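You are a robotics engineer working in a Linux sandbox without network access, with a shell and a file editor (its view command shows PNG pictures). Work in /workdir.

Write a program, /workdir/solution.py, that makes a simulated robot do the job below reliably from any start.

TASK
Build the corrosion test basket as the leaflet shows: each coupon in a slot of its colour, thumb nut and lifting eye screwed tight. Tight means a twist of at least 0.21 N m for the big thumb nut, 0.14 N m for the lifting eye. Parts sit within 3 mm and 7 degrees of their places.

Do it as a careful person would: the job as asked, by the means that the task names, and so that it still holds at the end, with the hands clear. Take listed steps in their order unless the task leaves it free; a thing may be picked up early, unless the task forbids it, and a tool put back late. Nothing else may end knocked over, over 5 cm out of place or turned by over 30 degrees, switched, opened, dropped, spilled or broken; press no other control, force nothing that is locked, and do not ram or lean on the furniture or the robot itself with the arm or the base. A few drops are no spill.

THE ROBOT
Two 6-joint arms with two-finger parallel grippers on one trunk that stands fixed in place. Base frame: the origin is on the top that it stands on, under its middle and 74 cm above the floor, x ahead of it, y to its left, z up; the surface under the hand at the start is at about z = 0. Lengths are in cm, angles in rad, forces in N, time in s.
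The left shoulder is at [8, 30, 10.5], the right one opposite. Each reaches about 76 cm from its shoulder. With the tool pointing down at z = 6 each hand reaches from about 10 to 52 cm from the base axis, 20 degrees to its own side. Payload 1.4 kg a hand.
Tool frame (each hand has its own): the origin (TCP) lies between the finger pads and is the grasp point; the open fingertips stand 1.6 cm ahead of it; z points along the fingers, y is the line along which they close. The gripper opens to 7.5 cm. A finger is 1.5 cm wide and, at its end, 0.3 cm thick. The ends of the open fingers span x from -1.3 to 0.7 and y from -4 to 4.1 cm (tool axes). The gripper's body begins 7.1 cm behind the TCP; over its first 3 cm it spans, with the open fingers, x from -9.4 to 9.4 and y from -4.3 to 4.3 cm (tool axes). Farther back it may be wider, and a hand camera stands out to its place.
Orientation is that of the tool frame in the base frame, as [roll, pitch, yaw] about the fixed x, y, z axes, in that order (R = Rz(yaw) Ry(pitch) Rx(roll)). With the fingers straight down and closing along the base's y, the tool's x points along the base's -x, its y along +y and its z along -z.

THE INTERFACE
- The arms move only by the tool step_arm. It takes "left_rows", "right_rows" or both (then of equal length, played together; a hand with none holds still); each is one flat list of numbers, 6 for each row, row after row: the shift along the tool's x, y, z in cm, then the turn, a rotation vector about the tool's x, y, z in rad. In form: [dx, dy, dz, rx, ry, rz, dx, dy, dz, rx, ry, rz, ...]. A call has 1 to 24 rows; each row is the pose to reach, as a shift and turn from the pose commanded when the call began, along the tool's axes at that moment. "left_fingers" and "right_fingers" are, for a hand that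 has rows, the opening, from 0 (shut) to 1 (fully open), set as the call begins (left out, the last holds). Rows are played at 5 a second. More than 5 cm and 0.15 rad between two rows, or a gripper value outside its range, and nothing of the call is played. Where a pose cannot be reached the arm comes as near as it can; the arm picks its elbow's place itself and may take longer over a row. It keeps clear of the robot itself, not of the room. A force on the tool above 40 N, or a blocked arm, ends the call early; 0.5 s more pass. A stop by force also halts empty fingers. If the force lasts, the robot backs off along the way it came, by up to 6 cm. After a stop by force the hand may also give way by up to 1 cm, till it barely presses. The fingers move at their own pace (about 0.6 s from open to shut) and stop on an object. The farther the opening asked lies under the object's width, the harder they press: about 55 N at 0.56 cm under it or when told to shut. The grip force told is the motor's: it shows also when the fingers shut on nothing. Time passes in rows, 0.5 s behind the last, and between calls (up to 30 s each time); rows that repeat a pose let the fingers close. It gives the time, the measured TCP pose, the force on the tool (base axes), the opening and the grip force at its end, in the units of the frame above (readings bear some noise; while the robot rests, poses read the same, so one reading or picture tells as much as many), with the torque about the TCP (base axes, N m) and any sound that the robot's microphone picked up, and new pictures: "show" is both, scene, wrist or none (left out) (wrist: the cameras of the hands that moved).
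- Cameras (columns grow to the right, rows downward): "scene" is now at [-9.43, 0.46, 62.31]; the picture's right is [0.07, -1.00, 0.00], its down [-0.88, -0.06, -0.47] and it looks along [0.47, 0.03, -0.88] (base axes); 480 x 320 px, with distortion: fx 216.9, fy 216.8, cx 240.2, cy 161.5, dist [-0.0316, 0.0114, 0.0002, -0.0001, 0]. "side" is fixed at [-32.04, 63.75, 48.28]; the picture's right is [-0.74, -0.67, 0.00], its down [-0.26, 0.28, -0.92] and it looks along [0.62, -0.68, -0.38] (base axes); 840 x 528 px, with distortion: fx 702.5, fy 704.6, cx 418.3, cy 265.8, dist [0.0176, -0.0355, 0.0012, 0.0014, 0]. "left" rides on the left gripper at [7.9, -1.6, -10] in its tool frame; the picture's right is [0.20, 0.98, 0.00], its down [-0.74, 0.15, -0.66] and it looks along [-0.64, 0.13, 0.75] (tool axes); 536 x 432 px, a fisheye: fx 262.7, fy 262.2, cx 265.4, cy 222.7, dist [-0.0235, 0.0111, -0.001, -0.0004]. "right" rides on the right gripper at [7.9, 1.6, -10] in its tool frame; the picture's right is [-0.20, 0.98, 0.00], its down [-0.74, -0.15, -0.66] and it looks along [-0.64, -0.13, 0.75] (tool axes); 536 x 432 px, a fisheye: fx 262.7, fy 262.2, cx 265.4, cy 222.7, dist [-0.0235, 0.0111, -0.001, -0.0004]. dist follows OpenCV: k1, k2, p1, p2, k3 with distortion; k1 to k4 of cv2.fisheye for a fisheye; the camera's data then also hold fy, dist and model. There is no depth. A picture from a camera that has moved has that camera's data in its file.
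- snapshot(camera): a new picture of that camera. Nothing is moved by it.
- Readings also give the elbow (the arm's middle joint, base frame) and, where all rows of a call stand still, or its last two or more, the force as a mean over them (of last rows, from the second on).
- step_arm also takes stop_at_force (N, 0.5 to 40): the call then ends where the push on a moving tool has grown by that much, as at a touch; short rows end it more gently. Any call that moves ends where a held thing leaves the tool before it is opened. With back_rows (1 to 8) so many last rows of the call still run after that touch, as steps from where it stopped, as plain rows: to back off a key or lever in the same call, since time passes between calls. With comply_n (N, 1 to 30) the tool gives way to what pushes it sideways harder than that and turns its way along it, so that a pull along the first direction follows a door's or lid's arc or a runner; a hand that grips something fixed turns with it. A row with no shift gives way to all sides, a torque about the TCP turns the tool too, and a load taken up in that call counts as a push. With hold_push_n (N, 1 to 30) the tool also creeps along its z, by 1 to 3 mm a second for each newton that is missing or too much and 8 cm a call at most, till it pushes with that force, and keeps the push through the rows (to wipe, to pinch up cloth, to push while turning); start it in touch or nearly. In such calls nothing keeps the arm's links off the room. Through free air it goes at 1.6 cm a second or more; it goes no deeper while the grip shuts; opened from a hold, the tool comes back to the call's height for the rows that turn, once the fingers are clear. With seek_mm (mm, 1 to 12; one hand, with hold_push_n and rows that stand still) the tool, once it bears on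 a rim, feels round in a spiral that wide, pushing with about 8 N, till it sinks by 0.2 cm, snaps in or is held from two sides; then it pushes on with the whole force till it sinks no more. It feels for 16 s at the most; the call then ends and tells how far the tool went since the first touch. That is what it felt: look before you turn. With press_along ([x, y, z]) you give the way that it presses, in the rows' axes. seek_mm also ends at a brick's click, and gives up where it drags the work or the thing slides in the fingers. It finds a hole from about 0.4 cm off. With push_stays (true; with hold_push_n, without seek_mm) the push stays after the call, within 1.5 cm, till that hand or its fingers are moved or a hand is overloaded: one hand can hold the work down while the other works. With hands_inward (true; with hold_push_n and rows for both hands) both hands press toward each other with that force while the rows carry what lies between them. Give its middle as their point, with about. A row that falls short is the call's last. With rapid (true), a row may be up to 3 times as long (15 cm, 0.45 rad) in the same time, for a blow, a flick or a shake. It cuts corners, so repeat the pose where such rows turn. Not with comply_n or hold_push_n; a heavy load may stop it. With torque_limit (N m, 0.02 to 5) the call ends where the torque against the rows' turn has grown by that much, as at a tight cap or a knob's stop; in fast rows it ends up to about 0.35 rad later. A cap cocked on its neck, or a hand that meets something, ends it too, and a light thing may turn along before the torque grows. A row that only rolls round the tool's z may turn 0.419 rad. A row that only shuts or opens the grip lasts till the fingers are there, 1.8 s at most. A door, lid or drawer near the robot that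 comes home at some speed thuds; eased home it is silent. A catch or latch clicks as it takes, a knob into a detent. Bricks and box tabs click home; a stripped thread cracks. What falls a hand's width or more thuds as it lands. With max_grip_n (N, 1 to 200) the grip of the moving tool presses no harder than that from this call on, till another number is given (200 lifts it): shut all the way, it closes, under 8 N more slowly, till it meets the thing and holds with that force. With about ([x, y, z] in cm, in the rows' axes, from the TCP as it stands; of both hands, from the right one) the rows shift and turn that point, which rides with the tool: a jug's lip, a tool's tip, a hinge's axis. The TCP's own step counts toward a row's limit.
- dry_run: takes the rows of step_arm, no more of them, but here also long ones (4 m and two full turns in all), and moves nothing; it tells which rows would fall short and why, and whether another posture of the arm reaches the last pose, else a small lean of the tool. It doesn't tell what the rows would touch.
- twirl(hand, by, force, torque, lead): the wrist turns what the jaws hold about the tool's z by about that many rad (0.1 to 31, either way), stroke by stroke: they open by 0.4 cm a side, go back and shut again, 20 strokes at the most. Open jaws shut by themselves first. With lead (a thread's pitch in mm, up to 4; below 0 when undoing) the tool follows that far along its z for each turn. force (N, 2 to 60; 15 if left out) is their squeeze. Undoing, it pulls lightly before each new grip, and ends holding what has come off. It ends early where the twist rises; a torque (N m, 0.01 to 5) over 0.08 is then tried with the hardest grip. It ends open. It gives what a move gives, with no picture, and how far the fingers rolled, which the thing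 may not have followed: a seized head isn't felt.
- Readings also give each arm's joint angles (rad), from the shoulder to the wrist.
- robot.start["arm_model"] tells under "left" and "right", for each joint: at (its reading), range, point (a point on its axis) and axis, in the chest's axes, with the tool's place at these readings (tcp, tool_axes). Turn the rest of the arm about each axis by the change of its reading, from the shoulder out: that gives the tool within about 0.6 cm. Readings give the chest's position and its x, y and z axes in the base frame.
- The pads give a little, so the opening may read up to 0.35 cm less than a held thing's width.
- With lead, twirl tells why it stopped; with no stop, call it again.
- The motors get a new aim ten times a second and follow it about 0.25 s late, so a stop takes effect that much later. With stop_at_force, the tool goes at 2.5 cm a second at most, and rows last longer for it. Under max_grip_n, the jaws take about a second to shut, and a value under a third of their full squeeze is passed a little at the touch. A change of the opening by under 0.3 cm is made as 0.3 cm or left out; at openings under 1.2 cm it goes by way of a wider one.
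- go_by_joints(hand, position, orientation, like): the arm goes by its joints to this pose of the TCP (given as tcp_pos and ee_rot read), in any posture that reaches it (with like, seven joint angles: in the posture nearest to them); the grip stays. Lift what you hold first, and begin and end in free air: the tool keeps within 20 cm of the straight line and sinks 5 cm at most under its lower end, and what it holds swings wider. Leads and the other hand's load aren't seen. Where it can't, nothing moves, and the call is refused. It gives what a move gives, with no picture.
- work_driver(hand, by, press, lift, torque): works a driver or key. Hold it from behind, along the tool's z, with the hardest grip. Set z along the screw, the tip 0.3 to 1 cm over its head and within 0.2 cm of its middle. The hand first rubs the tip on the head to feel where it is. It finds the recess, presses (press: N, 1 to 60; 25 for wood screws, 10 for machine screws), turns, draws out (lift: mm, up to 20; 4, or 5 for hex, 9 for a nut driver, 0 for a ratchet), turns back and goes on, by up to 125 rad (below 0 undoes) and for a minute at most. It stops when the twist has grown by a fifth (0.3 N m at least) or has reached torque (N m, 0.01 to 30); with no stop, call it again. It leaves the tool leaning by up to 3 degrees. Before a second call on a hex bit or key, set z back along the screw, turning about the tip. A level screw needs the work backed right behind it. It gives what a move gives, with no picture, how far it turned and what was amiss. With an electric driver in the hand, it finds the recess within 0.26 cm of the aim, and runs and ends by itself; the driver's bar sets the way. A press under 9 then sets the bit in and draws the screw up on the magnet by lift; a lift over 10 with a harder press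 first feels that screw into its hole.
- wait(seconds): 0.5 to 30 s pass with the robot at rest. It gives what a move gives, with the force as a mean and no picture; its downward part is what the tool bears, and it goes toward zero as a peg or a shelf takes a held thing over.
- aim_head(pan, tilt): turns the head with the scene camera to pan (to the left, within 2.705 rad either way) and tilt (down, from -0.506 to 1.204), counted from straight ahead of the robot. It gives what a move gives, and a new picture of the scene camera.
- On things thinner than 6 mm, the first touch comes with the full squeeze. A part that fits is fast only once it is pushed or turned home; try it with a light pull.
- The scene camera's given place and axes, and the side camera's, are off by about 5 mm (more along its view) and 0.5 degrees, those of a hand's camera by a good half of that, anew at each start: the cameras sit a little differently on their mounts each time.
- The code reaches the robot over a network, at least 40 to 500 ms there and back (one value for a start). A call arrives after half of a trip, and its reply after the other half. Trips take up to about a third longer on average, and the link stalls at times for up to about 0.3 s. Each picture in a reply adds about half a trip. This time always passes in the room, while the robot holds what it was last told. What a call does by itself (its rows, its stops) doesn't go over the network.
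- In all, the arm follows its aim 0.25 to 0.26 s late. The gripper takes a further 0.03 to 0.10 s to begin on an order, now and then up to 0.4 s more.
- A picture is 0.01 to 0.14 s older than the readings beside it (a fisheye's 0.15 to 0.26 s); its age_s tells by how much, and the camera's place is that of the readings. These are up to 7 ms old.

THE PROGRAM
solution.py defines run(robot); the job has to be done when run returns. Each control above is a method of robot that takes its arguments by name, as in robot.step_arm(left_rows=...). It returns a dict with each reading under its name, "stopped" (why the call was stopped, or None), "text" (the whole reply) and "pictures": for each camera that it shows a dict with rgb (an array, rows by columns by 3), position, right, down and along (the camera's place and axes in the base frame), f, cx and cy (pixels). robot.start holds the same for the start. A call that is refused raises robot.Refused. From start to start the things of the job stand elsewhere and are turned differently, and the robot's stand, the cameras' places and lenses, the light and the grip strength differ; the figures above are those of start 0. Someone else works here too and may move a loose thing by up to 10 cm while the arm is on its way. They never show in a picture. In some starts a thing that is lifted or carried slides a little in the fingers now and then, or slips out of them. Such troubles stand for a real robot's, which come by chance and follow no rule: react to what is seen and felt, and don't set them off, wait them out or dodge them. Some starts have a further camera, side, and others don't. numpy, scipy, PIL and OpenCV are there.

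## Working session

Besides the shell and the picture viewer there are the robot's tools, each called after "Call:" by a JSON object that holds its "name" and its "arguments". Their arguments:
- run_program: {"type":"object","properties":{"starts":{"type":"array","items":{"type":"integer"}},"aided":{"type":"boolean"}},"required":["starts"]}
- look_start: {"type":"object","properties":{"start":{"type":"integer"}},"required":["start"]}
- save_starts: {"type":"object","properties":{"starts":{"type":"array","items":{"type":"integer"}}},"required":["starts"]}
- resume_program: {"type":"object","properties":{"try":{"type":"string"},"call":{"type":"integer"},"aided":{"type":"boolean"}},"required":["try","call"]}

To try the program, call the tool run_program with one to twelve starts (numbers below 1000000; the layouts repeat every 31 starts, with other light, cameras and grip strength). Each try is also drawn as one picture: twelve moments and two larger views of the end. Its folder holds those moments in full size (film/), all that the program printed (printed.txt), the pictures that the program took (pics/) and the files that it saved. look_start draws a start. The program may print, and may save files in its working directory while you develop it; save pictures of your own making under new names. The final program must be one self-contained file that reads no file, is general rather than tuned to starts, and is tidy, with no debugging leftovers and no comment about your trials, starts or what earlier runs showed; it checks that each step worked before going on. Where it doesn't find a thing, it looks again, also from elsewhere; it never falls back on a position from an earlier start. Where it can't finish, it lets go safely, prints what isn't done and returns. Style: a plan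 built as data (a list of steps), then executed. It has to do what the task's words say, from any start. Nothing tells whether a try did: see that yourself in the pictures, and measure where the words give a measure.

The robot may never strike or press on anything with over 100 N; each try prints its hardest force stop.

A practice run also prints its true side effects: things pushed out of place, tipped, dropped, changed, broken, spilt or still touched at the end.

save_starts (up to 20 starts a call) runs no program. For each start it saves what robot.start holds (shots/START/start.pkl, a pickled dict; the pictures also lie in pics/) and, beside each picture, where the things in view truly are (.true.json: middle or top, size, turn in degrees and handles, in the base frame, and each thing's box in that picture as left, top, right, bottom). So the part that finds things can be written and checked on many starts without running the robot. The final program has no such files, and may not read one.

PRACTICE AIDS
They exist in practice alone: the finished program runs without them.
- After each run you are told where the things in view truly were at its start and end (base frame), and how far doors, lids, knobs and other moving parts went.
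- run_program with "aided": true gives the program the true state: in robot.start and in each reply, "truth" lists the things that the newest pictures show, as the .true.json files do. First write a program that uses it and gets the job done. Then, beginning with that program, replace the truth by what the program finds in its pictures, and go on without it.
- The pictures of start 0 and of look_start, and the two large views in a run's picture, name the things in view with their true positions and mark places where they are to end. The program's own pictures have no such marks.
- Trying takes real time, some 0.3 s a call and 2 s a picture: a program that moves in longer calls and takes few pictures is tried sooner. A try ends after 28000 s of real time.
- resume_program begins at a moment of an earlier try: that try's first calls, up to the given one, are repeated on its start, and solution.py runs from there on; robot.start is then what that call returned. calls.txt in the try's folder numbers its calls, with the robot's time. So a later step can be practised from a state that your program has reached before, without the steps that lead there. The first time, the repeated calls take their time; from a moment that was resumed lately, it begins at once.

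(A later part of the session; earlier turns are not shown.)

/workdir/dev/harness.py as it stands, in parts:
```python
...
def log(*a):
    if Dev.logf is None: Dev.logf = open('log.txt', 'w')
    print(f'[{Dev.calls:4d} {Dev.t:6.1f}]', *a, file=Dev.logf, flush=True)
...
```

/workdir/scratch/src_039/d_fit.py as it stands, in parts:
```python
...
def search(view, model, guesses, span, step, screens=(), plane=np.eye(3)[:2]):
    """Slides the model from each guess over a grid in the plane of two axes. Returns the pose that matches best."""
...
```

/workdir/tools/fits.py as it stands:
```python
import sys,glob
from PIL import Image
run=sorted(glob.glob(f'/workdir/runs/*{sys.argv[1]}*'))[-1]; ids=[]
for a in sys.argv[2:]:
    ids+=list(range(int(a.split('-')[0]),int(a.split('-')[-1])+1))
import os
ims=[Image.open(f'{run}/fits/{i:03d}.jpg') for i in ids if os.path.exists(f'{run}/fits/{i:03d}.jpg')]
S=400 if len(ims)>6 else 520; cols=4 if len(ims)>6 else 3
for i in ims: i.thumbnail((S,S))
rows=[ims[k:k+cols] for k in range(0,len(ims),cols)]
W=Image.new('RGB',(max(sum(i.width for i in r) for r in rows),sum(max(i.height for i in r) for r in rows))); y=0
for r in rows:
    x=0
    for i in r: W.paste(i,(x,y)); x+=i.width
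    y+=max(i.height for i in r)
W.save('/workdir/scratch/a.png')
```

Call:
{"name": "run_program", "arguments": {"starts": [169,170,171,172,173,174,175,176,177,178,179,180], "aided": true}}

```text
start 169: the program ran to its end; ended at 1051 s after 567 calls; force stops 0; side effects: none; picture: runs/040_start169/film.png
truly, at the start (base frame, cm): basket foot middle [31.0, 3.2, 7.4], turned 107.0 degrees; slotted carrier middle [12.2, 13.8, 1.8], turned 121.0 degrees; keeper disc middle [36.4, 20.0, 1.2], turned -93.0 degrees; copper coupon middle [24.7, -10.5, 3.9], turned -89.0 degrees; brass coupon middle [41.5, -10.3, 3.9], turned -89.0 degrees; steel coupon middle [33.1, -10.4, 3.9], turned -89.0 degrees; copper coupon middle [37.3, -10.4, 3.9], turned -89.0 degrees; brass coupon middle [28.9, -10.5, 3.9], turned -89.0 degrees; steel coupon middle [45.7, -10.3, 3.9], turned -89.0 degrees; guard rod middle [37.4, -16.6, 4.5], turned -89.0 degrees; guard rod middle [41.6, -16.5, 4.5], turned -89.0 degrees; guard rod middle [45.8, -16.5, 4.5], turned -89.0 degrees; spacer sleeve middle [20.0, -0.7, 2.0], turned 115.0 degrees; thick washer middle [24.8, -16.7, 3.1], turned -89.0 degrees; big thumb nut middle [8.8, -2.4, 0.7], turned 0.0 degrees; lifting eye middle [46.5, -25.9, 0.8], turned -171.0 degrees
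truly, at the end (base frame, cm): basket foot middle [25.4, 6.3, 7.4], turned 1.0 degrees; slotted carrier middle [25.4, 6.3, 3.4], turned 0.0 degrees; keeper disc middle [25.3, 6.3, 10.4], turned -120.0 degrees; copper coupon middle [29.1, 6.3, 5.5], turned 0.0 degrees; brass coupon middle [23.6, 3.3, 5.5], turned -121.0 degrees; steel coupon middle [23.7, 9.4, 5.5], turned -60.0 degrees; copper coupon middle [21.8, 6.4, 5.5], turned 0.0 degrees; brass coupon middle [27.2, 9.5, 5.5], turned -120.0 degrees; steel coupon middle [27.2, 3.2, 5.5], turned -60.0 degrees; guard rod middle [25.5, 10.9, 6.1], turned -90.0 degrees; guard rod middle [21.4, 4.1, 6.1], turned -45.0 degrees; guard rod middle [29.4, 4.0, 6.1], turned -60.0 degrees; spacer sleeve middle [25.4, 6.3, 7.2], turned -21.0 degrees; thick washer middle [25.3, 6.3, 11.8], turned -91.0 degrees; big thumb nut middle [25.4, 6.3, 12.7], turned 145.0 degrees; lifting eye middle [25.4, 6.3, 16.0], turned -164.0 degrees
ALL IN PLACE
t 1051.2 calls 567

start 170: the program ran to its end; ended at 1173 s after 600 calls; force stops 0; side effects: none; picture: runs/040_start170/film.png
truly, at the start (base frame, cm): basket foot middle [20.0, 8.5, 7.4], turned 93.0 degrees; slotted carrier middle [21.9, 30.3, 1.8], turned -107.0 degrees; keeper disc middle [37.7, 18.9, 1.2], turned -87.0 degrees; copper coupon middle [23.8, -5.8, 3.9], turned -80.0 degrees; brass coupon middle [40.4, -3.0, 3.9], turned -80.0 degrees; steel coupon middle [32.1, -4.4, 3.9], turned -80.0 degrees; copper coupon middle [36.2, -3.7, 3.9], turned -80.0 degrees; brass coupon middle [27.9, -5.1, 3.9], turned -80.0 degrees; steel coupon middle [44.5, -2.3, 3.9], turned -80.0 degrees; guard rod middle [37.3, -9.8, 4.5], turned -80.0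 degrees; guard rod middle [41.4, -9.1, 4.5], turned -80.0 degrees; guard rod middle [45.5, -8.4, 4.5], turned -80.0 degrees; spacer sleeve middle [17.9, -11.8, 2.0], turned -92.0 degrees; thick washer middle [24.8, -11.9, 3.1], turned -80.0 degrees; big thumb nut middle [8.3, -2.5, 0.7], turned -176.0 degrees; lifting eye middle [12.4, 18.5, 0.8], turned -100.0 degrees
truly, at the end (base frame, cm): basket foot middle [27.9, 6.0, 7.4], turned 59.0 degrees; slotted carrier middle [27.9, 6.0, 3.4], turned 58.0 degrees; keeper disc middle [27.9, 6.0, 10.4], turned -62.0 degrees; copper coupon middle [29.8, 9.1, 5.5], turned 58.0 degrees; brass coupon middle [29.7, 2.8, 5.5], turned -62.0 degrees; steel coupon middle [24.3, 6.1, 5.5], turned 179.0 degrees; copper coupon middle [26.0, 2.9, 5.5], turned -121.0 degrees; brass coupon middle [26.2, 9.2, 5.5], turned -62.0 degrees; guard rod middle [24.0, 8.4, 6.1], turned -31.0 degrees; guard rod middle [27.8, 1.4, 6.1], turned 88.0 degrees; guard rod middle [32.0, 8.2, 6.1], turned -46.0 degrees; spacer sleeve middle [27.9, 6.0, 7.2], turned 147.0 degrees; thick washer middle [28.0, 6.0, 11.8], turned -32.0 degrees; big thumb nut middle [27.9, 6.0, 12.7], turned -151.0 degrees; lifting eye middle [27.9, 6.0, 16.0], turned 58.0 degrees; port stopper middle [26.3, 59.5, 10.7], turned -90.0 degrees
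ALL IN PLACE
t 1172.9 calls 600

start 171: the program ran to its end; ended at 1353 s after 651 calls; force stops 0; side effects: none; picture: runs/040_start171/film.png
truly, at the start (base frame, cm): basket foot middle [19.4, -10.4, 7.4], turned -172.0 degrees; slotted carrier middle [12.9, 10.4, 1.8], turned -171.0 degrees; keeper disc middle [36.1, 3.7, 1.2], turned -106.0 degrees; copper coupon middle [25.4, -29.7, 3.9], turned -84.0 degrees; brass coupon middle [42.1, -27.9, 3.9], turned -84.0 degrees; steel coupon middle [33.7, -28.8, 3.9], turned -84.0 degrees; copper coupon middle [37.9, -28.4, 3.9], turned -84.0 degrees; brass coupon middle [29.5, -29.3, 3.9], turned -84.0 degrees; steel coupon middle [46.2, -27.5, 3.9], turned -84.0 degrees; guard rod middle [38.6, -34.5, 4.5], turned -84.0 degrees; guard rod middle [42.7, -34.1, 4.5], turned -84.0 degrees; guard rod middle [46.9, -33.6, 4.5], turned -84.0 degrees; spacer sleeve middle [53.7, -33.0, 2.0], turned 73.0 degrees; thick washer middle [26.0, -35.9, 3.1], turned -84.0 degrees; big thumb nut middle [16.0, -30.1, 0.7], turned -97.0 degrees; lifting eye middle [37.0, -13.8, 0.8], turned -56.0 degrees
truly, at the end (base frame, cm): basket foot middle [18.0, -5.5, 7.4], turned -135.0 degrees; slotted carrier middle [18.0, -5.5, 3.4], turned -135.0 degrees; keeper disc middle [18.0, -5.5, 10.4], turned -135.0 degrees; copper coupon middle [15.5, -8.2, 5.5], turned 45.0 degrees; brass coupon middle [17.0, -2.1, 5.5], turned -75.0 degrees; steel coupon middle [21.4, -6.6, 5.5], turned 165.0 degrees; copper coupon middle [20.6, -3.1, 5.5], turned -135.0 degrees; brass coupon middle [18.9, -9.0, 5.5], turned 105.0 degrees; steel coupon middle [14.5, -4.6, 5.5], turned -15.0 degrees; guard rod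 middle [21.2, -8.8, 6.1], turned 135.0 degrees; guard rod middle [19.2, -1.0, 6.1], turned -90.0 degrees; guard rod middle [13.5, -6.7, 6.1], turned 60.0 degrees; spacer sleeve middle [18.0, -5.5, 7.2], turned 120.0 degrees; thick washer middle [17.9, -5.5, 11.8], turned 133.0 degrees; big thumb nut middle [18.0, -5.5, 12.7], turned -154.0 degrees; lifting eye middle [18.0, -5.5, 16.0], turned -34.0 degrees
ALL IN PLACE
t 1352.0 calls 651

start 172: the program ran to its end; ended at 1299 s after 587 calls; force stops 0; side effects: none; picture: runs/040_start172/film.png
truly, at the start (base frame, cm): basket foot middle [15.2, 7.3, 7.4], turned -159.0 degrees; slotted carrier middle [37.9, 14.4, 1.8], turned -5.0 degrees; keeper disc middle [41.5, 37.5, 1.2], turned 171.0 degrees; copper coupon middle [27.7, -8.7, 3.9], turned -107.0 degrees; brass coupon middle [43.8, -13.6, 3.9], turned -107.0 degrees; steel coupon middle [35.7, -11.2, 3.9], turned -107.0 degrees; copper coupon middle [39.8, -12.4, 3.9], turned -107.0 degrees; brass coupon middle [31.7, -10.0, 3.9], turned -107.0 degrees; steel coupon middle [47.8, -14.8, 3.9], turned -107.0 degrees; guard rod middle [38.0, -18.3, 4.5], turned -107.0 degrees; guard rod middle [42.0, -19.5, 4.5], turned -107.0 degrees; guard rod middle [46.0, -20.8, 4.5], turned -107.0 degrees; spacer sleeve middle [20.3, -7.9, 2.0], turned 43.0 degrees; thick washer middle [25.9, -14.7, 3.1], turned -107.0 degrees; big thumb nut middle [6.1, -12.0, 0.7], turned -110.0 degrees; lifting eye middle [37.4, -0.5, 0.8], turned -111.0 degrees
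truly, at the end (base frame, cm): basket foot middle [19.0, 6.6, 7.4], turned -159.0 degrees; slotted carrier middle [18.9, 6.5, 3.4], turned -159.0 degrees; keeper disc middle [18.9, 6.5, 10.4], turned 81.0 degrees; copper coupon middle [15.6, 5.2, 5.5], turned -159.0 degrees; brass coupon middle [19.5, 10.1, 5.5], turned -98.0 degrees; steel coupon middle [21.8, 4.3, 5.5], turned 141.0 degrees; copper coupon middle [22.2, 8.0, 5.5], turned -159.0 degrees; brass coupon middle [18.4, 3.0, 5.5], turned -99.0 degrees; steel coupon middle [16.1, 8.8, 5.5], turned -38.0 degrees; guard rod middle [20.7, 2.3, 6.1], turned 111.0 degrees; guard rod middle [21.8, 10.2, 6.1], turned 156.0 degrees; guard rod middle [14.4, 7.3, 6.1], turned 127.0 degrees; spacer sleeve middle [19.0, 6.5, 7.2], turned -87.0 degrees; thick washer middle [18.9, 6.6, 11.8], turned 141.0 degrees; big thumb nut middle [19.0, 6.6, 12.7], turned -130.0 degrees; lifting eye middle [19.0, 6.6, 16.0], turned -161.0 degrees
ALL IN PLACE
t 1297.8 calls 587

start 173: the program ran to its end; ended at 1361 s after 655 calls; force stops 0; side effects: none; picture: runs/040_start173/film.png
truly, at the start (base frame, cm): basket foot middle [14.4, 4.9, 7.4], turned -147.0 degrees; slotted carrier middle [22.4, 29.1, 1.8], turned 115.0 degrees; keeper disc middle [38.0, 28.8, 1.2], turned 168.0 degrees; copper coupon middle [20.5, -11.2, 3.9], turned -85.0 degrees; brass coupon middle [37.2, -9.8, 3.9], turned -85.0 degrees; steel coupon middle [28.9, -10.5, 3.9], turned -85.0 degrees; copper coupon middle [33.0, -10.2, 3.9], turned -85.0 degrees; brass coupon middle [24.7, -10.9, 3.9], turned -85.0 degrees; steel coupon middle [41.4, -9.5, 3.9], turned -85.0 degrees; guard rod middle [33.6, -16.3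, 4.5], turned -85.0 degrees; guard rod middle [37.8, -16.0, 4.5], turned -85.0 degrees; guard rod middle [41.9, -15.6, 4.5], turned -85.0 degrees; spacer sleeve middle [14.1, -6.9, 2.0], turned -74.0 degrees; thick washer middle [21.0, -17.4, 3.1], turned -85.0 degrees; big thumb nut middle [27.0, 3.5, 0.7], turned 55.0 degrees; lifting eye middle [36.1, -1.4, 0.8], turned -128.0 degrees
truly, at the end (base frame, cm): basket foot middle [17.0, 7.1, 7.4], turned -118.0 degrees; slotted carrier middle [17.1, 7.0, 3.4], turned -119.0 degrees; keeper disc middle [17.1, 7.1, 10.4], turned 121.0 degrees; copper coupon middle [15.3, 3.9, 5.5], turned -119.0 degrees; brass coupon middle [15.0, 10.1, 5.5], turned -59.0 degrees; steel coupon middle [20.6, 7.1, 5.5], turned -179.0 degrees; copper coupon middle [18.8, 10.2, 5.5], turned -119.0 degrees; brass coupon middle [18.9, 3.9, 5.5], turned -59.0 degrees; steel coupon middle [13.4, 7.0, 5.5], turned -179.0 degrees; guard rod middle [21.1, 4.8, 6.1], turned -59.0 degrees; guard rod middle [17.0, 11.6, 6.1], turned -89.0 degrees; guard rod middle [13.1, 4.7, 6.1], turned -120.0 degrees; spacer sleeve middle [17.1, 7.0, 7.2], turned 61.0 degrees; thick washer middle [17.0, 7.0, 11.8], turned -59.0 degrees; big thumb nut middle [17.0, 7.1, 12.7], turned 151.0 degrees; lifting eye middle [17.0, 7.1, 16.0], turned 151.0 degrees
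ALL IN PLACE
t 1360.6 calls 655

start 174: the program ran to its end; ended at 1146 s after 611 calls; force stops 0; side effects: none; picture: runs/040_start174/film.png
truly, at the start (base frame, cm): basket foot middle [39.8, 26.1, 7.4], turned 13.0 degrees; slotted carrier middle [13.0, 11.6, 1.8], turned -163.0 degrees; keeper disc middle [41.4, 4.1, 1.2], turned -170.0 degrees; copper coupon middle [26.1, -7.8, 3.9], turned -89.0 degrees; brass coupon middle [42.9, -7.6, 3.9], turned -89.0 degrees; steel coupon middle [34.5, -7.7, 3.9], turned -89.0 degrees; copper coupon middle [38.7, -7.7, 3.9], turned -89.0 degrees; brass coupon middle [30.3, -7.8, 3.9], turned -89.0 degrees; steel coupon middle [47.1, -7.6, 3.9], turned -89.0 degrees; guard rod middle [38.7, -13.9, 4.5], turned -89.0 degrees; guard rod middle [42.9, -13.8, 4.5], turned -89.0 degrees; guard rod middle [47.1, -13.8, 4.5], turned -89.0 degrees; spacer sleeve middle [32.7, -20.3, 2.0], turned 22.0 degrees; thick washer middle [26.1, -14.0, 3.1], turned -89.0 degrees; big thumb nut middle [26.1, 10.9, 0.7], turned -75.0 degrees; lifting eye middle [19.0, -1.0, 0.8], turned -143.0 degrees
truly, at the end (base frame, cm): basket foot middle [16.1, -10.1, 7.4], turned -96.0 degrees; slotted carrier middle [16.1, -10.0, 3.4], turned -96.0 degrees; keeper disc middle [16.2, -10.0, 10.4], turned 143.0 degrees; copper coupon middle [15.8, -13.6, 5.5], turned -96.0 degrees; brass coupon middle [13.1, -8.0, 5.5], turned -36.0 degrees; steel coupon middle [19.4, -8.4, 5.5], turned -156.0 degrees; copper coupon middle [16.5, -6.4, 5.5], turned -96.0 degrees; brass coupon middle [19.1, -12.2, 5.5], turned 144.0 degrees; steel coupon middle [12.9, -11.4, 5.5], turned -156.0 degrees; guard rod middle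 [20.7, -10.5, 6.1], turned -36.0 degrees; guard rod middle [14.3, -5.8, 6.1], turned -66.0 degrees; guard rod middle [13.4, -13.7, 6.1], turned -156.0 degrees; spacer sleeve middle [16.2, -10.0, 7.2], turned -58.0 degrees; thick washer middle [16.2, -10.0, 11.8], turned -96.0 degrees; big thumb nut middle [16.1, -10.1, 12.7], turned 162.0 degrees; lifting eye middle [16.1, -10.1, 16.0], turned -33.0 degrees
ALL IN PLACE
t 1145.3 calls 611

start 175: the program ran to its end; ended at 1598 s after 681 calls; force stops 0; side effects: none; picture: runs/040_start175/film.png
truly, at the start (base frame, cm): basket foot middle [36.7, 15.1, 7.4], turned 73.0 degrees; slotted carrier middle [18.2, 31.2, 1.8], turned 89.0 degrees; keeper disc middle [48.9, 33.5, 1.2], turned 131.0 degrees; copper coupon middle [16.6, -7.4, 3.9], turned -87.0 degrees; brass coupon middle [33.4, -6.5, 3.9], turned -87.0 degrees; steel coupon middle [25.0, -7.0, 3.9], turned -87.0 degrees; copper coupon middle [29.2, -6.7, 3.9], turned -87.0 degrees; brass coupon middle [20.8, -7.2, 3.9], turned -87.0 degrees; steel coupon middle [37.6, -6.3, 3.9], turned -87.0 degrees; guard rod middle [29.5, -12.9, 4.5], turned -87.0 degrees; guard rod middle [33.7, -12.7, 4.5], turned -87.0 degrees; guard rod middle [37.9, -12.5, 4.5], turned -87.0 degrees; spacer sleeve middle [28.1, -22.6, 2.0], turned -156.0 degrees; thick washer middle [16.9, -13.6, 3.1], turned -87.0 degrees; big thumb nut middle [31.5, 3.1, 0.7], turned 129.0 degrees; lifting eye middle [22.6, 1.7, 0.8], turned 57.0 degrees
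truly, at the end (base frame, cm): basket foot middle [20.6, 11.9, 7.4], turned -33.0 degrees; slotted carrier middle [20.6, 11.9, 3.4], turned -34.0 degrees; keeper disc middle [20.6, 11.9, 10.4], turned 87.0 degrees; copper coupon middle [23.6, 9.7, 5.5], turned -34.0 degrees; brass coupon middle [17.5, 10.3, 5.5], turned -153.0 degrees; steel coupon middle [20.7, 15.5, 5.5], turned 86.0 degrees; copper coupon middle [17.7, 14.1, 5.5], turned -34.0 degrees; brass coupon middle [24.0, 13.3, 5.5], turned 26.0 degrees; steel coupon middle [21.5, 4.7, 0.2], turned 91.0 degrees; guard rod middle [23.2, 15.7, 6.1], turned 132.0 degrees; guard rod middle [16.0, 12.2, 6.1], turned -49.0 degrees; guard rod middle [22.7, 7.8, 6.1], turned -93.0 degrees; spacer sleeve middle [20.6, 11.9, 7.2], turned -174.0 degrees; thick washer middle [20.6, 11.9, 11.8], turned -123.0 degrees; big thumb nut middle [20.6, 11.9, 12.7], turned 78.0 degrees; lifting eye middle [20.6, 11.9, 16.0], turned 143.0 degrees
steel coupon at [ 4.68 -5.55  0.  ] tilt 90
t 1596.8 calls 681

start 176: the program ran to its end; ended at 1053 s after 575 calls; force stops 0; side effects: none; picture: runs/040_start176/film.png
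truly, at the start (base frame, cm): basket foot middle [25.5, 1.8, 7.4], turned -77.0 degrees; slotted carrier middle [17.9, 17.8, 1.8], turned 82.0 degrees; keeper disc middle [39.9, 21.0, 1.2], turned 1.0 degrees; copper coupon middle [21.5, -16.3, 3.9], turned -118.0 degrees; brass coupon middle [36.4, -24.1, 3.9], turned -118.0 degrees; steel coupon middle [29.0, -20.2, 3.9], turned -118.0 degrees; copper coupon middle [32.7, -22.1, 3.9], turned -118.0 degrees; brass coupon middle [25.2, -18.3, 3.9], turned -118.0 degrees; steel coupon middle [40.1, -26.0, 3.9], turned -118.0 degrees; guard rod middle [29.8, -27.6, 4.5], turned -118.0 degrees; guard rod middle [33.5, -29.6, 4.5], turned -118.0 degrees; guard rod middle [37.3, -31.5, 4.5], turned -118.0 degrees; spacer sleeve middle [17.6, -8.7, 2.0], turned -90.0 degrees; thick washer middle [18.6, -21.8, 3.1], turned -118.0 degrees; big thumb nut middle [45.8, -1.0, 0.7], turned 35.0 degrees; lifting eye middle [38.0, -5.5, 0.8], turned -30.0 degrees
truly, at the end (base frame, cm): basket foot middle [25.5, 1.8, 7.4], turned -78.0 degrees; slotted carrier middle [25.6, 1.8, 3.4], turned -77.0 degrees; keeper disc middle [25.5, 1.8, 10.4], turned -77.0 degrees; copper coupon middle [26.2, -1.7, 5.5], turned -77.0 degrees; brass coupon middle [22.1, 2.9, 5.5], turned -17.0 degrees; steel coupon middle [28.2, 4.3, 5.5], turned -138.0 degrees; copper coupon middle [24.7, 5.4, 5.5], turned -77.0 degrees; brass coupon middle [29.0, 0.7, 5.5], turned 163.0 degrees; steel coupon middle [22.9, -0.6, 5.5], turned -137.0 degrees; guard rod middle [30.0, 2.9, 6.1], turned -167.0 degrees; guard rod middle [22.5, 5.2, 6.1], turned -47.0 degrees; guard rod middle [24.2, -2.5, 6.1], turned -137.0 degrees; spacer sleeve middle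 [25.5, 1.8, 7.2], turned -152.0 degrees; thick washer middle [25.5, 1.9, 11.8], turned -168.0 degrees; big thumb nut middle [25.5, 1.8, 12.7], turned 42.0 degrees; lifting eye middle [25.5, 1.8, 16.0], turned 134.0 degrees
ALL IN PLACE
t 1052.7 calls 575

start 177: the program ran to its end; ended at 1203 s after 600 calls; force stops 0; side effects: none; picture: runs/040_start177/film.png
truly, at the start (base frame, cm): basket foot middle [13.1, 11.7, 7.4], turned 86.0 degrees; slotted carrier middle [35.2, 18.5, 1.8], turned -91.0 degrees; keeper disc middle [17.7, 33.2, 1.2], turned 2.0 degrees; copper coupon middle [22.0, -6.8, 3.9], turned -90.0 degrees; brass coupon middle [38.8, -6.9, 3.9], turned -90.0 degrees; steel coupon middle [30.4, -6.8, 3.9], turned -90.0 degrees; copper coupon middle [34.6, -6.8, 3.9], turned -90.0 degrees; brass coupon middle [26.2, -6.8, 3.9], turned -90.0 degrees; steel coupon middle [43.0, -6.9, 3.9], turned -90.0 degrees; guard rod middle [34.6, -13.0, 4.5], turned -90.0 degrees; guard rod middle [38.8, -13.1, 4.5], turned -90.0 degrees; guard rod middle [43.0, -13.1, 4.5], turned -90.0 degrees; spacer sleeve middle [47.4, -19.1, 2.0], turned 16.0 degrees; thick washer middle [22.0, -13.0, 3.1], turned -90.0 degrees; big thumb nut middle [28.7, 8.0, 0.7], turned 79.0 degrees; lifting eye middle [49.2, -23.9, 0.8], turned 93.0 degrees
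truly, at the end (base frame, cm): basket foot middle [19.6, 9.2, 7.4], turned 67.0 degrees; slotted carrier middle [19.6, 9.2, 3.4], turned 68.0 degrees; keeper disc middle [19.6, 9.2, 10.4], turned 68.0 degrees; copper coupon middle [20.9, 12.5, 5.5], turned -112.0 degrees; brass coupon middle [21.7, 6.2, 5.5], turned -52.0 degrees; steel coupon middle [16.1, 8.7, 5.5], turned 8.0 degrees; copper coupon middle [18.3, 5.8, 5.5], turned -112.0 degrees; brass coupon middle [17.4, 12.0, 5.5], turned -52.0 degrees; steel coupon middle [23.2, 9.7, 5.5], turned -172.0 degrees; guard rod middle [15.4, 10.9, 6.1], turned -22.0 degrees; guard rod middle [20.2, 4.7, 6.1], turned 98.0 degrees; guard rod middle [23.2, 12.1, 6.1], turned -22.0 degrees; spacer sleeve middle [19.6, 9.2, 7.2], turned 53.0 degrees; thick washer middle [19.6, 9.3, 11.8], turned 158.0 degrees; big thumb nut middle [19.6, 9.2, 12.7], turned 70.0 degrees; lifting eye middle [19.6, 9.2, 16.0], turned 155.0 degrees
ALL IN PLACE
t 1202.8 calls 600

start 178: the program ran to its end; ended at 1219 s after 637 calls; force stops 0; side effects: none; picture: runs/040_start178/film.png
truly, at the start (base frame, cm): basket foot middle [21.8, 14.6, 7.4], turned -36.0 degrees; slotted carrier middle [20.0, 32.6, 1.8], turned -176.0 degrees; keeper disc middle [40.7, 24.1, 1.2], turned -165.0 degrees; copper coupon middle [23.7, -1.0, 3.9], turned -107.0 degrees; brass coupon middle [39.7, -6.0, 3.9], turned -107.0 degrees; steel coupon middle [31.7, -3.5, 3.9], turned -107.0 degrees; copper coupon middle [35.7, -4.7, 3.9], turned -107.0 degrees; brass coupon middle [27.7, -2.3, 3.9], turned -107.0 degrees; steel coupon middle [43.7, -7.2, 3.9], turned -107.0 degrees; guard rod middle [33.9, -10.7, 4.5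], turned -107.0 degrees; guard rod middle [37.9, -11.9, 4.5], turned -107.0 degrees; guard rod middle [41.9, -13.1, 4.5], turned -107.0 degrees; spacer sleeve middle [34.6, 10.5, 2.0], turned -26.0 degrees; thick washer middle [21.8, -7.0, 3.1], turned -107.0 degrees; big thumb nut middle [17.7, -20.1, 0.7], turned 66.0 degrees; lifting eye middle [45.8, -24.9, 0.8], turned -81.0 degrees
truly, at the end (base frame, cm): basket foot middle [17.9, 8.9, 7.4], turned -68.0 degrees; slotted carrier middle [18.0, 8.8, 3.4], turned -69.0 degrees; keeper disc middle [17.9, 8.9, 10.4], turned 51.0 degrees; copper coupon middle [19.2, 5.5, 5.5], turned -70.0 degrees; brass coupon middle [14.4, 9.6, 5.5], turned -9.0 degrees; steel coupon middle [20.2, 11.6, 5.5], turned 50.0 degrees; copper coupon middle [16.7, 12.2, 5.5], turned -69.0 degrees; brass coupon middle [21.5, 8.2, 5.5], turned -9.0 degrees; steel coupon middle [15.7, 6.1, 5.5], turned -129.0 degrees; guard rod middle [22.3, 10.5, 6.1], turned -144.0 degrees; guard rod middle [14.4, 11.7, 6.1], turned -115.0 degrees; guard rod middle [17.2, 4.3, 6.1], turned -69.0 degrees; spacer sleeve middle [17.9, 8.9, 7.2], turned -48.0 degrees; thick washer middle [18.0, 8.8, 11.8], turned -159.0 degrees; big thumb nut middle [17.9, 8.9, 12.7], turned 12.0 degrees; lifting eye middle [17.9, 8.9, 16.0], turned 159.0 degrees
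ALL IN PLACE
t 1219.2 calls 637

start 179: the program ran to its end; ended at 1205 s after 616 calls; force stops 0; side effects: none; picture: runs/040_start179/film.png
truly, at the start (base frame, cm): basket foot middle [17.5, 10.8, 7.4], turned -80.0 degrees; slotted carrier middle [24.8, 30.1, 1.8], turned 121.0 degrees; keeper disc middle [40.4, 20.5, 1.2], turned -89.0 degrees; copper coupon middle [14.2, -11.6, 3.9], turned -64.0 degrees; brass coupon middle [29.2, -4.1, 3.9], turned -64.0 degrees; steel coupon middle [21.7, -7.9, 3.9], turned -64.0 degrees; copper coupon middle [25.4, -6.0, 3.9], turned -64.0 degrees; brass coupon middle [17.9, -9.7, 3.9], turned -64.0 degrees; steel coupon middle [33.0, -2.3, 3.9], turned -64.0 degrees; guard rod middle [28.2, -11.5, 4.5], turned -64.0 degrees; guard rod middle [32.0, -9.7, 4.5], turned -64.0 degrees; guard rod middle [35.7, -7.8, 4.5], turned -64.0 degrees; spacer sleeve middle [54.4, -14.0, 2.0], turned 140.0 degrees; thick washer middle [16.9, -17.2, 3.1], turned -64.0 degrees; big thumb nut middle [28.5, 5.6, 0.7], turned 169.0 degrees; lifting eye middle [44.8, 36.5, 0.8], turned 68.0 degrees
truly, at the end (base frame, cm): basket foot middle [19.2, 1.8, 7.4], turned -102.0 degrees; slotted carrier middle [19.2, 1.7, 3.4], turned -103.0 degrees; keeper disc middle [19.1, 1.7, 10.4], turned -103.0 degrees; copper coupon middle [18.4, -1.8, 5.5], turned -103.0 degrees; brass coupon middle [16.5, 4.1, 5.5], turned -42.0 degrees; steel coupon middle [22.7, 2.8, 5.5], turned 17.0 degrees; copper coupon middle [20.0, 5.2, 5.5], turned -103.0 degrees; brass coupon middle [21.9, -0.7, 5.5], turned 138.0 degrees; steel coupon middle [15.8, 0.6, 5.5], turned -162.0 degrees; guard rod middle [23.7, 0.7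, 6.1], turned 167.0 degrees; guard rod middle [17.8, 6.1, 6.1], turned -59.0 degrees; guard rod middle [16.1, -1.6, 6.1], turned 168.0 degrees; spacer sleeve middle [19.2, 1.8, 7.2], turned 170.0 degrees; thick washer middle [19.2, 1.7, 11.8], turned -148.0 degrees; big thumb nut middle [19.2, 1.8, 12.7], turned 111.0 degrees; lifting eye middle [19.2, 1.8, 16.0], turned -15.0 degrees
ALL IN PLACE
t 1204.4 calls 616

start 180: the program ran to its end; ended at 1061 s after 567 calls; force stops 0; side effects: none; picture: runs/040_start180/film.png
truly, at the start (base frame, cm): basket foot middle [17.1, 11.0, 7.4], turned 84.0 degrees; slotted carrier middle [21.7, 29.2, 1.8], turned 111.0 degrees; keeper disc middle [38.8, 30.3, 1.2], turned 10.0 degrees; copper coupon middle [26.0, -2.1, 3.9], turned -96.0 degrees; brass coupon middle [42.7, -3.7, 3.9], turned -96.0 degrees; steel coupon middle [34.4, -2.9, 3.9], turned -96.0 degrees; copper coupon middle [38.5, -3.3, 3.9], turned -96.0 degrees; brass coupon middle [30.2, -2.5, 3.9], turned -96.0 degrees; steel coupon middle [46.9, -4.2, 3.9], turned -96.0 degrees; guard rod middle [37.9, -9.5, 4.5], turned -96.0 degrees; guard rod middle [42.1, -9.9, 4.5], turned -96.0 degrees; guard rod middle [46.3, -10.3, 4.5], turned -96.0 degrees; spacer sleeve middle [18.3, -14.5, 2.0], turned 155.0 degrees; thick washer middle [25.4, -8.2, 3.1], turned -96.0 degrees; big thumb nut middle [30.1, 15.7, 0.7], turned -17.0 degrees; lifting eye middle [34.8, 5.9, 0.8], turned -62.0 degrees
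truly, at the end (base frame, cm): basket foot middle [15.4, 0.0, 7.4], turned 158.0 degrees; slotted carrier middle [15.4, -0.1, 3.4], turned 158.0 degrees; keeper disc middle [15.4, 0.0, 10.4], turned -82.0 degrees; copper coupon middle [12.0, 1.3, 5.5], turned -22.0 degrees; brass coupon middle [18.2, 2.2, 5.5], turned -142.0 degrees; steel coupon middle [15.8, -3.7, 5.5], turned -82.0 degrees; copper coupon middle [18.7, -1.4, 5.5], turned 158.0 degrees; brass coupon middle [12.4, -2.1, 5.5], turned -142.0 degrees; steel coupon middle [14.8, 3.6, 5.5], turned -82.0 degrees; guard rod middle [13.6, -4.3, 6.1], turned -157.0 degrees; guard rod middle [19.9, 0.6, 6.1], turned -52.0 degrees; guard rod middle [12.6, 3.6, 6.1], turned -52.0 degrees; spacer sleeve middle [15.4, 0.0, 7.2], turned 114.0 degrees; thick washer middle [15.3, 0.0, 11.8], turned -113.0 degrees; big thumb nut middle [15.4, 0.0, 12.7], turned -22.0 degrees; lifting eye middle [15.4, 0.0, 16.0], turned -23.0 degrees
ALL IN PLACE
t 1060.6 calls 567
```

```bash
cd /workdir; grep -a TROUBLE runs/040_start*/log.txt | cut -c1-170; for d in runs/040_start*; do echo -n "$(grep -ac "=enter False" $d/log.txt) "; done; echo; grep -a "STATE\|TROUBLE\| ! " runs/040_start175/log.txt | cut -c1-150
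```

```text
runs/040_start174/log.txt:[  76  189.0] TROUBLE the right arm was stopped: stopped in row 7 (right hand): the held thing left the tool; the commanded pose is now the meas
runs/040_start175/log.txt:[  38  116.0] TROUBLE the left arm was stopped: stopped in row 7 (left hand): the held thing left the tool; the commanded pose is now the measur
runs/040_start175/log.txt:[ 179  457.1] TROUBLE the right arm was stopped: stopped in row 4 (right hand): the held thing left the tool; the commanded pose is now the meas
runs/040_start175/log.txt:[ 319  802.5] TROUBLE the coupon 6 is not seen in its place
1 1 14 1 7 1 4 2 1 5 7 1 
[   0    0.0] STATE 0 0 calibrate cameras
[   6   16.9] STATE 6 1 find parts
[  28   77.0] STATE 28 2 stand foot
[  38  116.0]   ! step_arm stopped in row 7 (left hand): the held thing left the tool; the commanded pose is now the measured one | stopped in row 7 (
[  38  116.0] TROUBLE the left arm was stopped: stopped in row 7 (left hand): the held thing left the tool; the commanded pose is now the measured one
[  60  167.0] STATE 60 3 fit carrier
[  84  222.7] STATE 84 4 fit sleeve
[ 129  329.9] STATE 129 5 fit coupon 1
[ 150  384.9] STATE 150 6 fit coupon 2
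[ 168  423.9] STATE 168 7 fit coupon 3
[ 179  457.1]   ! step_arm stopped in row 4 (right hand): the held thing left the tool; the commanded pose is now the measured one | stopped in row 4 
[ 179  457.1] TROUBLE the right arm was stopped: stopped in row 4 (right hand): the held thing left the tool; the commanded pose is now the measured o
[ 242  634.9] STATE 242 8 fit coupon 4
[ 264  693.0] STATE 264 9 fit coupon 5
[ 282  730.9] STATE 282 10 fit coupon 6
[ 319  802.5] TROUBLE the coupon 6 is not seen in its place
[ 322  807.8] STATE 322 11 fit guard rod 1
[ 342  857.3] STATE 342 12 fit guard rod 2
[ 366  919.4] STATE 366 13 fit guard rod 3
[ 387  968.3] STATE 387 14 fit keeper
[ 410 1026.7] STATE 410 15 fit washer
[ 428 1063.5] STATE 428 16 fit nut
[ 447 1103.2] STATE 447 17 screw nut
[ 569 1342.6] STATE 569 18 fit eye
[ 591 1402.6] STATE 591 19 screw eye
[ 680 1596.8] STATE 680 end
```

```bash
cd /workdir && awk '/STATE 282/,/STATE 322/' runs/040_start175/log.txt | cut -c1-230 | grep -v "=route"
```

```text
[ 282  730.9] STATE 282 10 fit coupon 6
[ 282  730.9] fit <fit coupon 6>
[ 282  730.9] .fetch <fit coupon 6>
[ 282  730.9] ..review
[ 283  730.9] ..pick coupon 6 grip(2.3 left w0.3 lean 15/15 to carrier)
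[ 285  736.7]   fit136 sight_rack share 0.83 n 201 moved [ 0.02 -0.02 -0.02 -0.1   0.15  0.01]
[ 285  736.7] ...=see True left rack est [26.48 -9.87 -0.02] yaw 2.6 tilt 0.2
[ 288  744.9] ...=settle None miss [-0.06 -0.12 -0.05] rot [ 0.08 -0.12  0.09] droop [  2  -2  14 -11   7  -1]
[ 289  747.4] ...=fingers None tcp [36.9  -6.33  7.7 ] lean 15 gap 0.22 F [ 1.  -1.2 -0.4] lag [  2  -3  27 -16   6  -2]
[ 290  749.8] ..=pick None tcp [36.98 -6.37 10.76] lean 16 gap 0.22 F [ 1.6 -1.5  0.5] lag [  2  -6  18 -12   6  -1]
[ 290  749.8] .insert coupon 6 1.40 0.00
[ 290  749.8] ..take_aim coupon 6 1.40 0
[ 292  754.0]   fit137 in_hand_coupon6 share 0.81 n 29 moved [-0.18  0.03 -0.03 -0.35 -1.5   0.62]
[ 292  754.0]   fit138 in_hand_coupon6 share 0.60 n 24 moved [ 0.04  0.01 -0.    0.01  0.89 -0.07]
[ 292  754.0]   fit139 in_hand_coupon6 share 0.83 n 29 moved [-0.02 -0.01  0.   -0.15  0.06  0.05]
[ 292  754.0]   fit140 in_hand_coupon6 share 0.81 n 29 moved [-0.18  0.03 -0.03 -0.35 -1.5   0.62]
[ 292  754.0]   fit141 in_hand_coupon6 share 0.60 n 24 moved [ 0.04  0.01 -0.    0.01  0.89 -0.07]
[ 292  754.0]   fit142 in_hand_coupon6 share 0.83 n 29 moved [-0.02 -0.01  0.   -0.15  0.06  0.05]
[ 292  754.0] ...=see True left coupon 6 est [22.4   7.17  6.32] yaw 102.0 tilt 1.6 inhand [1.56 0.09 7.12] TRUE [23.0, 7.4, 10.2] z0 6.7 yaw -77.0 tilt 1
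[ 292  754.0]   fit143 sight_foot share 0.83 n 104 moved [ 0.02 -0.04  0.05 -0.25 -0.21  0.06]
[ 292  754.0] ...=see True left foot est [19.27 12.13  0.05] yaw -17.1 tilt 0.3 TRUE [19.9, 12.1, 7.4] z0 0.0 yaw -16.0 tilt 0
[ 295  761.2] ...=settle None miss [ 0.01  0.03 -0.05] rot [-0.02 -0.25 -0.06] droop [ 1  1  9 -8  8 -1]
[ 296  763.9] ...=push_to 0.58 to 0.40 rel [ 0.05 -0.05  0.98 -0.34  0.23  0.09] F [-0.2  0.5  5.1]
[ 296  763.9] ..=enter True coupon 6 at -0.42
[ 297  765.9] ..=push_to 1.33 to -0.45 rel [-0.21 -0.16  0.88 -0.44  0.91  0.28] F [-0.3  0.1  8.6]
[ 298  767.6] ..=push_to 0.11 to 2.20 rel [ 0.1  -0.05  2.31 -0.23  0.24  0.24] F [ 0.9  0.6 -0.1]
[ 298  767.6] ..take_aim coupon 6 1.40 0
[ 300  769.8]   fit144 in_hand_coupon6 share 0.63 n 22 moved [ 0.14 -0.02  0.01  0.19  1.24  0.01]
[ 300  769.8]   fit145 in_hand_coupon6 share 0.71 n 27 moved [ 0.17 -0.03  0.02  0.06  1.44 -0.05]
[ 300  769.8]   fit146 in_hand_coupon6 share 0.83 n 30 moved [ 0.02  0.   -0.   -0.07  0.15  0.41]
[ 300  769.8]   fit147 in_hand_coupon6 share 0.63 n 22 moved [ 0.14 -0.02  0.01  0.19  1.24  0.01]
[ 300  769.8]   fit148 in_hand_coupon6 share 0.71 n 27 moved [ 0.17 -0.03  0.02  0.06  1.44 -0.05]
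[ 300  769.8]   fit149 in_hand_coupon6 share 0.83 n 30 moved [ 0.02  0.   -0.   -0.07  0.15  0.41]
[ 300  769.8] ...=see True left coupon 6 est [22.16  7.68  5.35] yaw 103.0 tilt 1.0 inhand [1.98 0.06 7.52] TRUE [22.8, 7.6, 9.8] z0 6.2 yaw -76.0 tilt 3
[ 300  769.8]   fit150 sight_foot share 0.87 n 115 moved [ 0.04  0.04  0.05 -0.19 -0.41  0.16]
[ 300  769.8] ...=see True left foot est [19.31 12.21  0.05] yaw -17.0 tilt 0.4 TRUE [19.9, 12.1, 7.4] z0 0.0 yaw -16.0 tilt 0
[ 304  779.2] ...=settle None miss [ 0.1  -0.03 -0.02] rot [-0.09 -0.22 -0.26] droop [-2  4  6 -7  8  0]
[ 305  781.8] ...=push_to 0.16 to 0.40 rel [-0.01 -0.05  0.56 -0.18  0.21 -0.03] F [ 0.3  1.  -1.1]
[ 305  781.8] ..=enter True coupon 6 at -0.84
[ 306  783.9] ..=push_to 0.89 to -0.45 rel [-0.07 -0.02  0.44 -0.19  0.33  0.09] F [ 0.  -1.9  5.7]
[ 306  783.9] .let_go coupon 6
[ 308  786.8] ..=fingers None tcp [20.04  8.78 10.21] lean 16 gap 1.22 F [-1.1  0.   0.4] lag [-1  3  8 -7  8  0]
[ 310  789.0]   fit151 sight_foot share 0.83 n 129 moved [-0.02 -0.01  0.04  0.11  0.08 -0.24]
[ 310  789.0] ..=see True left foot est [19.24 12.17  0.04] yaw -17.4 tilt 0.1 TRUE [19.9, 12.1, 7.4] z0 0.0 yaw -16.0 tilt 0
[ 310  789.0]   fit152 refine_coupon6 share 0.36 n 8 moved [ 0.01 -0.04 -0.01  0.92  0.25  0.8 ]
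[ 310  789.0]   fit153 refine_coupon6 share 0.36 n 8 moved [ 0.01 -0.04 -0.01  0.92  0.25  0.8 ]
[ 310  789.0] .=see False left coupon 6 est [20.03  8.66  1.93] yaw 102.6 tilt 0.1 local [  1.8   -3.12   0.4    0.     0.   120.01] TRUE [17.3, 9.7, 5.5] z0 2.0 yaw -137.0 tilt 0
[ 310  789.0] .look_at coupon 6 [left] 3
[ 312  791.8]   fit154 sight_foot share 0.86 n 152 moved [-0.01 -0.03  0.03 -0.09 -0.25 -0.08]
[ 312  791.8] ...=see True left foot est [19.24 12.16  0.03] yaw -17.3 tilt 0.2 TRUE [19.9, 12.1, 7.4] z0 0.0 yaw -16.0 tilt 0
[ 312  791.8]   fit155 refine_coupon6 share 0.22 n 6 moved [-0.    0.03 -0.01 -0.62 -0.02  2.34]
[ 312  791.8]   fit156 refine_coupon6 share 0.22 n 6 moved [-0.    0.03 -0.01 -0.62 -0.02  2.34]
[ 312  791.8] ..=see False left coupon 6 est [20.03  8.65  1.94] yaw 102.7 tilt 0.2 local [  1.8   -3.12   0.4    0.     0.   120.01] TRUE [17.3, 9.7, 5.5] z0 2.0 yaw -137.0 tilt 0
[ 315  796.3]   fit157 sight_foot share 0.81 n 138 moved [-0.02  0.07  0.08 -0.02 -0.09 -0.06]
[ 315  796.3] ...=see True left foot est [19.26 12.14  0.07] yaw -17.3 tilt 0.1 TRUE [19.9, 12.1, 7.4] z0 0.0 yaw -16.0 tilt 0
[ 315  796.3]   fit158 refine_coupon6 share 0.00 n 0 moved [ 0.  0.  0.  0. -0. -0.]
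[ 315  796.3]   fit159 refine_coupon6 share 0.00 n 0 moved [ 0.  0.  0.  0. -0. -0.]
[ 315  796.3] ..=see False left coupon 6 est [20.05  8.63  1.97] yaw 102.7 tilt 0.1 local [  1.8   -3.12   0.4    0.     0.   120.01] TRUE [17.3, 9.7, 5.5] z0 2.0 yaw -137.0 tilt 0
[ 318  802.5]   fit160 sight_foot share 0.81 n 139 moved [-0.    0.03  0.05  0.24  0.17 -0.03]
[ 318  802.5] ...=see True left foot est [19.27 12.21  0.05] yaw -17.2 tilt 0.3 TRUE [19.9, 12.1, 7.4] z0 0.0 yaw -16.0 tilt 0
[ 318  802.5]   fit161 refine_coupon6 share 0.00 n 0 moved [ 0.  0.  0. -0.  0.  0.]
[ 318  802.5]   fit162 refine_coupon6 share 0.00 n 0 moved [ 0.  0.  0. -0.  0.  0.]
[ 318  802.5] ..=see False left coupon 6 est [20.07  8.69  1.94] yaw 102.8 tilt 0.3 local [  1.8   -3.12   0.4    0.     0.   120.01] TRUE [17.3, 9.7, 5.5] z0 2.0 yaw -137.0 tilt 0
[ 319  802.5] TROUBLE the coupon 6 is not seen in its place
[ 319  802.5] recover <fit coupon 6>
[ 320  805.6] .=fingers None tcp [13.23 12.08 14.96] lean 41 gap 7.5 F [0.2 0.1 0.4] lag [-3 11 12 -6  5 10]
[ 321  807.8] fit <fit coupon 6>
[ 322  807.8]   fit163 sight_foot share 0.77 n 132 moved [ 0.   -0.01  0.03  0.09  0.11  0.01]
[ 322  807.8] ..=see True left foot est [19.26 12.17  0.03] yaw -17.2 tilt 0.1 TRUE [19.9, 12.1, 7.4] z0 0.0 yaw -16.0 tilt 0
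[ 322  807.8]   fit164 refine_coupon6 share 0.50 n 11 moved [ 0.07 -0.02 -0.07  0.68  1.8  -0.11]
[ 322  807.8] .=see True left coupon 6 est [20.06  8.66  1.92] yaw 102.8 tilt 0.1 local [  1.8   -3.12   0.4    0.     0.   120.01] TRUE [17.3, 9.7, 5.5] z0 2.0 yaw -137.0 tilt 0
[ 322  807.8] STATE 322 11 fit guard rod 1
```

```bash
cd /workdir && python3 tools/fits.py 040_start175 137 138 139 144 145 146 152 155 158 161 164 2>&1 | tail -3; grep -a "not seen in its place" runs/03[3-9]_start*/log.txt runs/040*/log.txt | cut -c1-140; python3 - <<'EOF'
import glob,re,collections,numpy as np
S=collections.defaultdict(list)
for f in sorted(glob.glob('/workdir/runs/03[7-9]_start*/log.txt')+glob.glob('/workdir/runs/040_start*/log.txt')):
    last=None
    for l in open(f,errors='ignore'):
        m=re.search(r'refine_([a-z]+)\d? share (\S+) n (\d+)',l)
        if m: last=(m.group(1),float(m.group(2)),int(m.group(3)))
        elif last and '=see ' in l:
            S[last[0],'=see True' in l].append(last[1]); last=None
for k,v in sorted(S.items()): print(k,len(v),np.round(np.percentile(v,[0,2,5,10,25,50,100]),2))
EOF
```

```text
runs/033_start130/log.txt:[ 179  399.0] TROUBLE the coupon 2 is not seen in its place
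runs/033_start130/log.txt:[ 200  442.5] TROUBLE the coupon 2 is not seen in its place
runs/033_start135/log.txt:[ 130  284.5] TROUBLE the sleeve is not seen in its place
runs/033_start135/log.txt:[ 151  323.7] TROUBLE the sleeve is not seen in its place
runs/033_start135/log.txt:[2146 5503.7] TROUBLE the coupon 1 is not seen in its place
runs/040_start175/log.txt:[ 319  802.5] TROUBLE the coupon 6 is not seen in its place
('carrier', True) 47 [0.96 0.97 0.98 0.99 1.   1.   1.  ]
('coupon', False) 26 [0.   0.   0.   0.   0.   0.21 0.45]
('coupon', True) 283 [0.5  0.62 0.72 0.79 0.86 0.92 1.  ]
('eye', True) 94 [0.36 0.36 0.37 0.42 0.47 0.56 0.91]
('guardrod', False) 3 [0.43 0.43 0.43 0.43 0.44 0.44 0.57]
('guardrod', True) 141 [0.5  0.5  0.54 0.59 0.64 0.7  0.96]
('keeper', True) 47 [0.67 0.73 0.75 0.77 0.81 0.83 0.98]
('nut', True) 94 [0.57 0.62 0.62 0.65 0.7  0.75 0.89]
('sleeve', True) 47 [0.56 0.61 0.62 0.65 0.68 0.7  1.  ]
('washer', True) 47 [0.77 0.8  0.81 0.82 0.86 0.9  1.  ]
```

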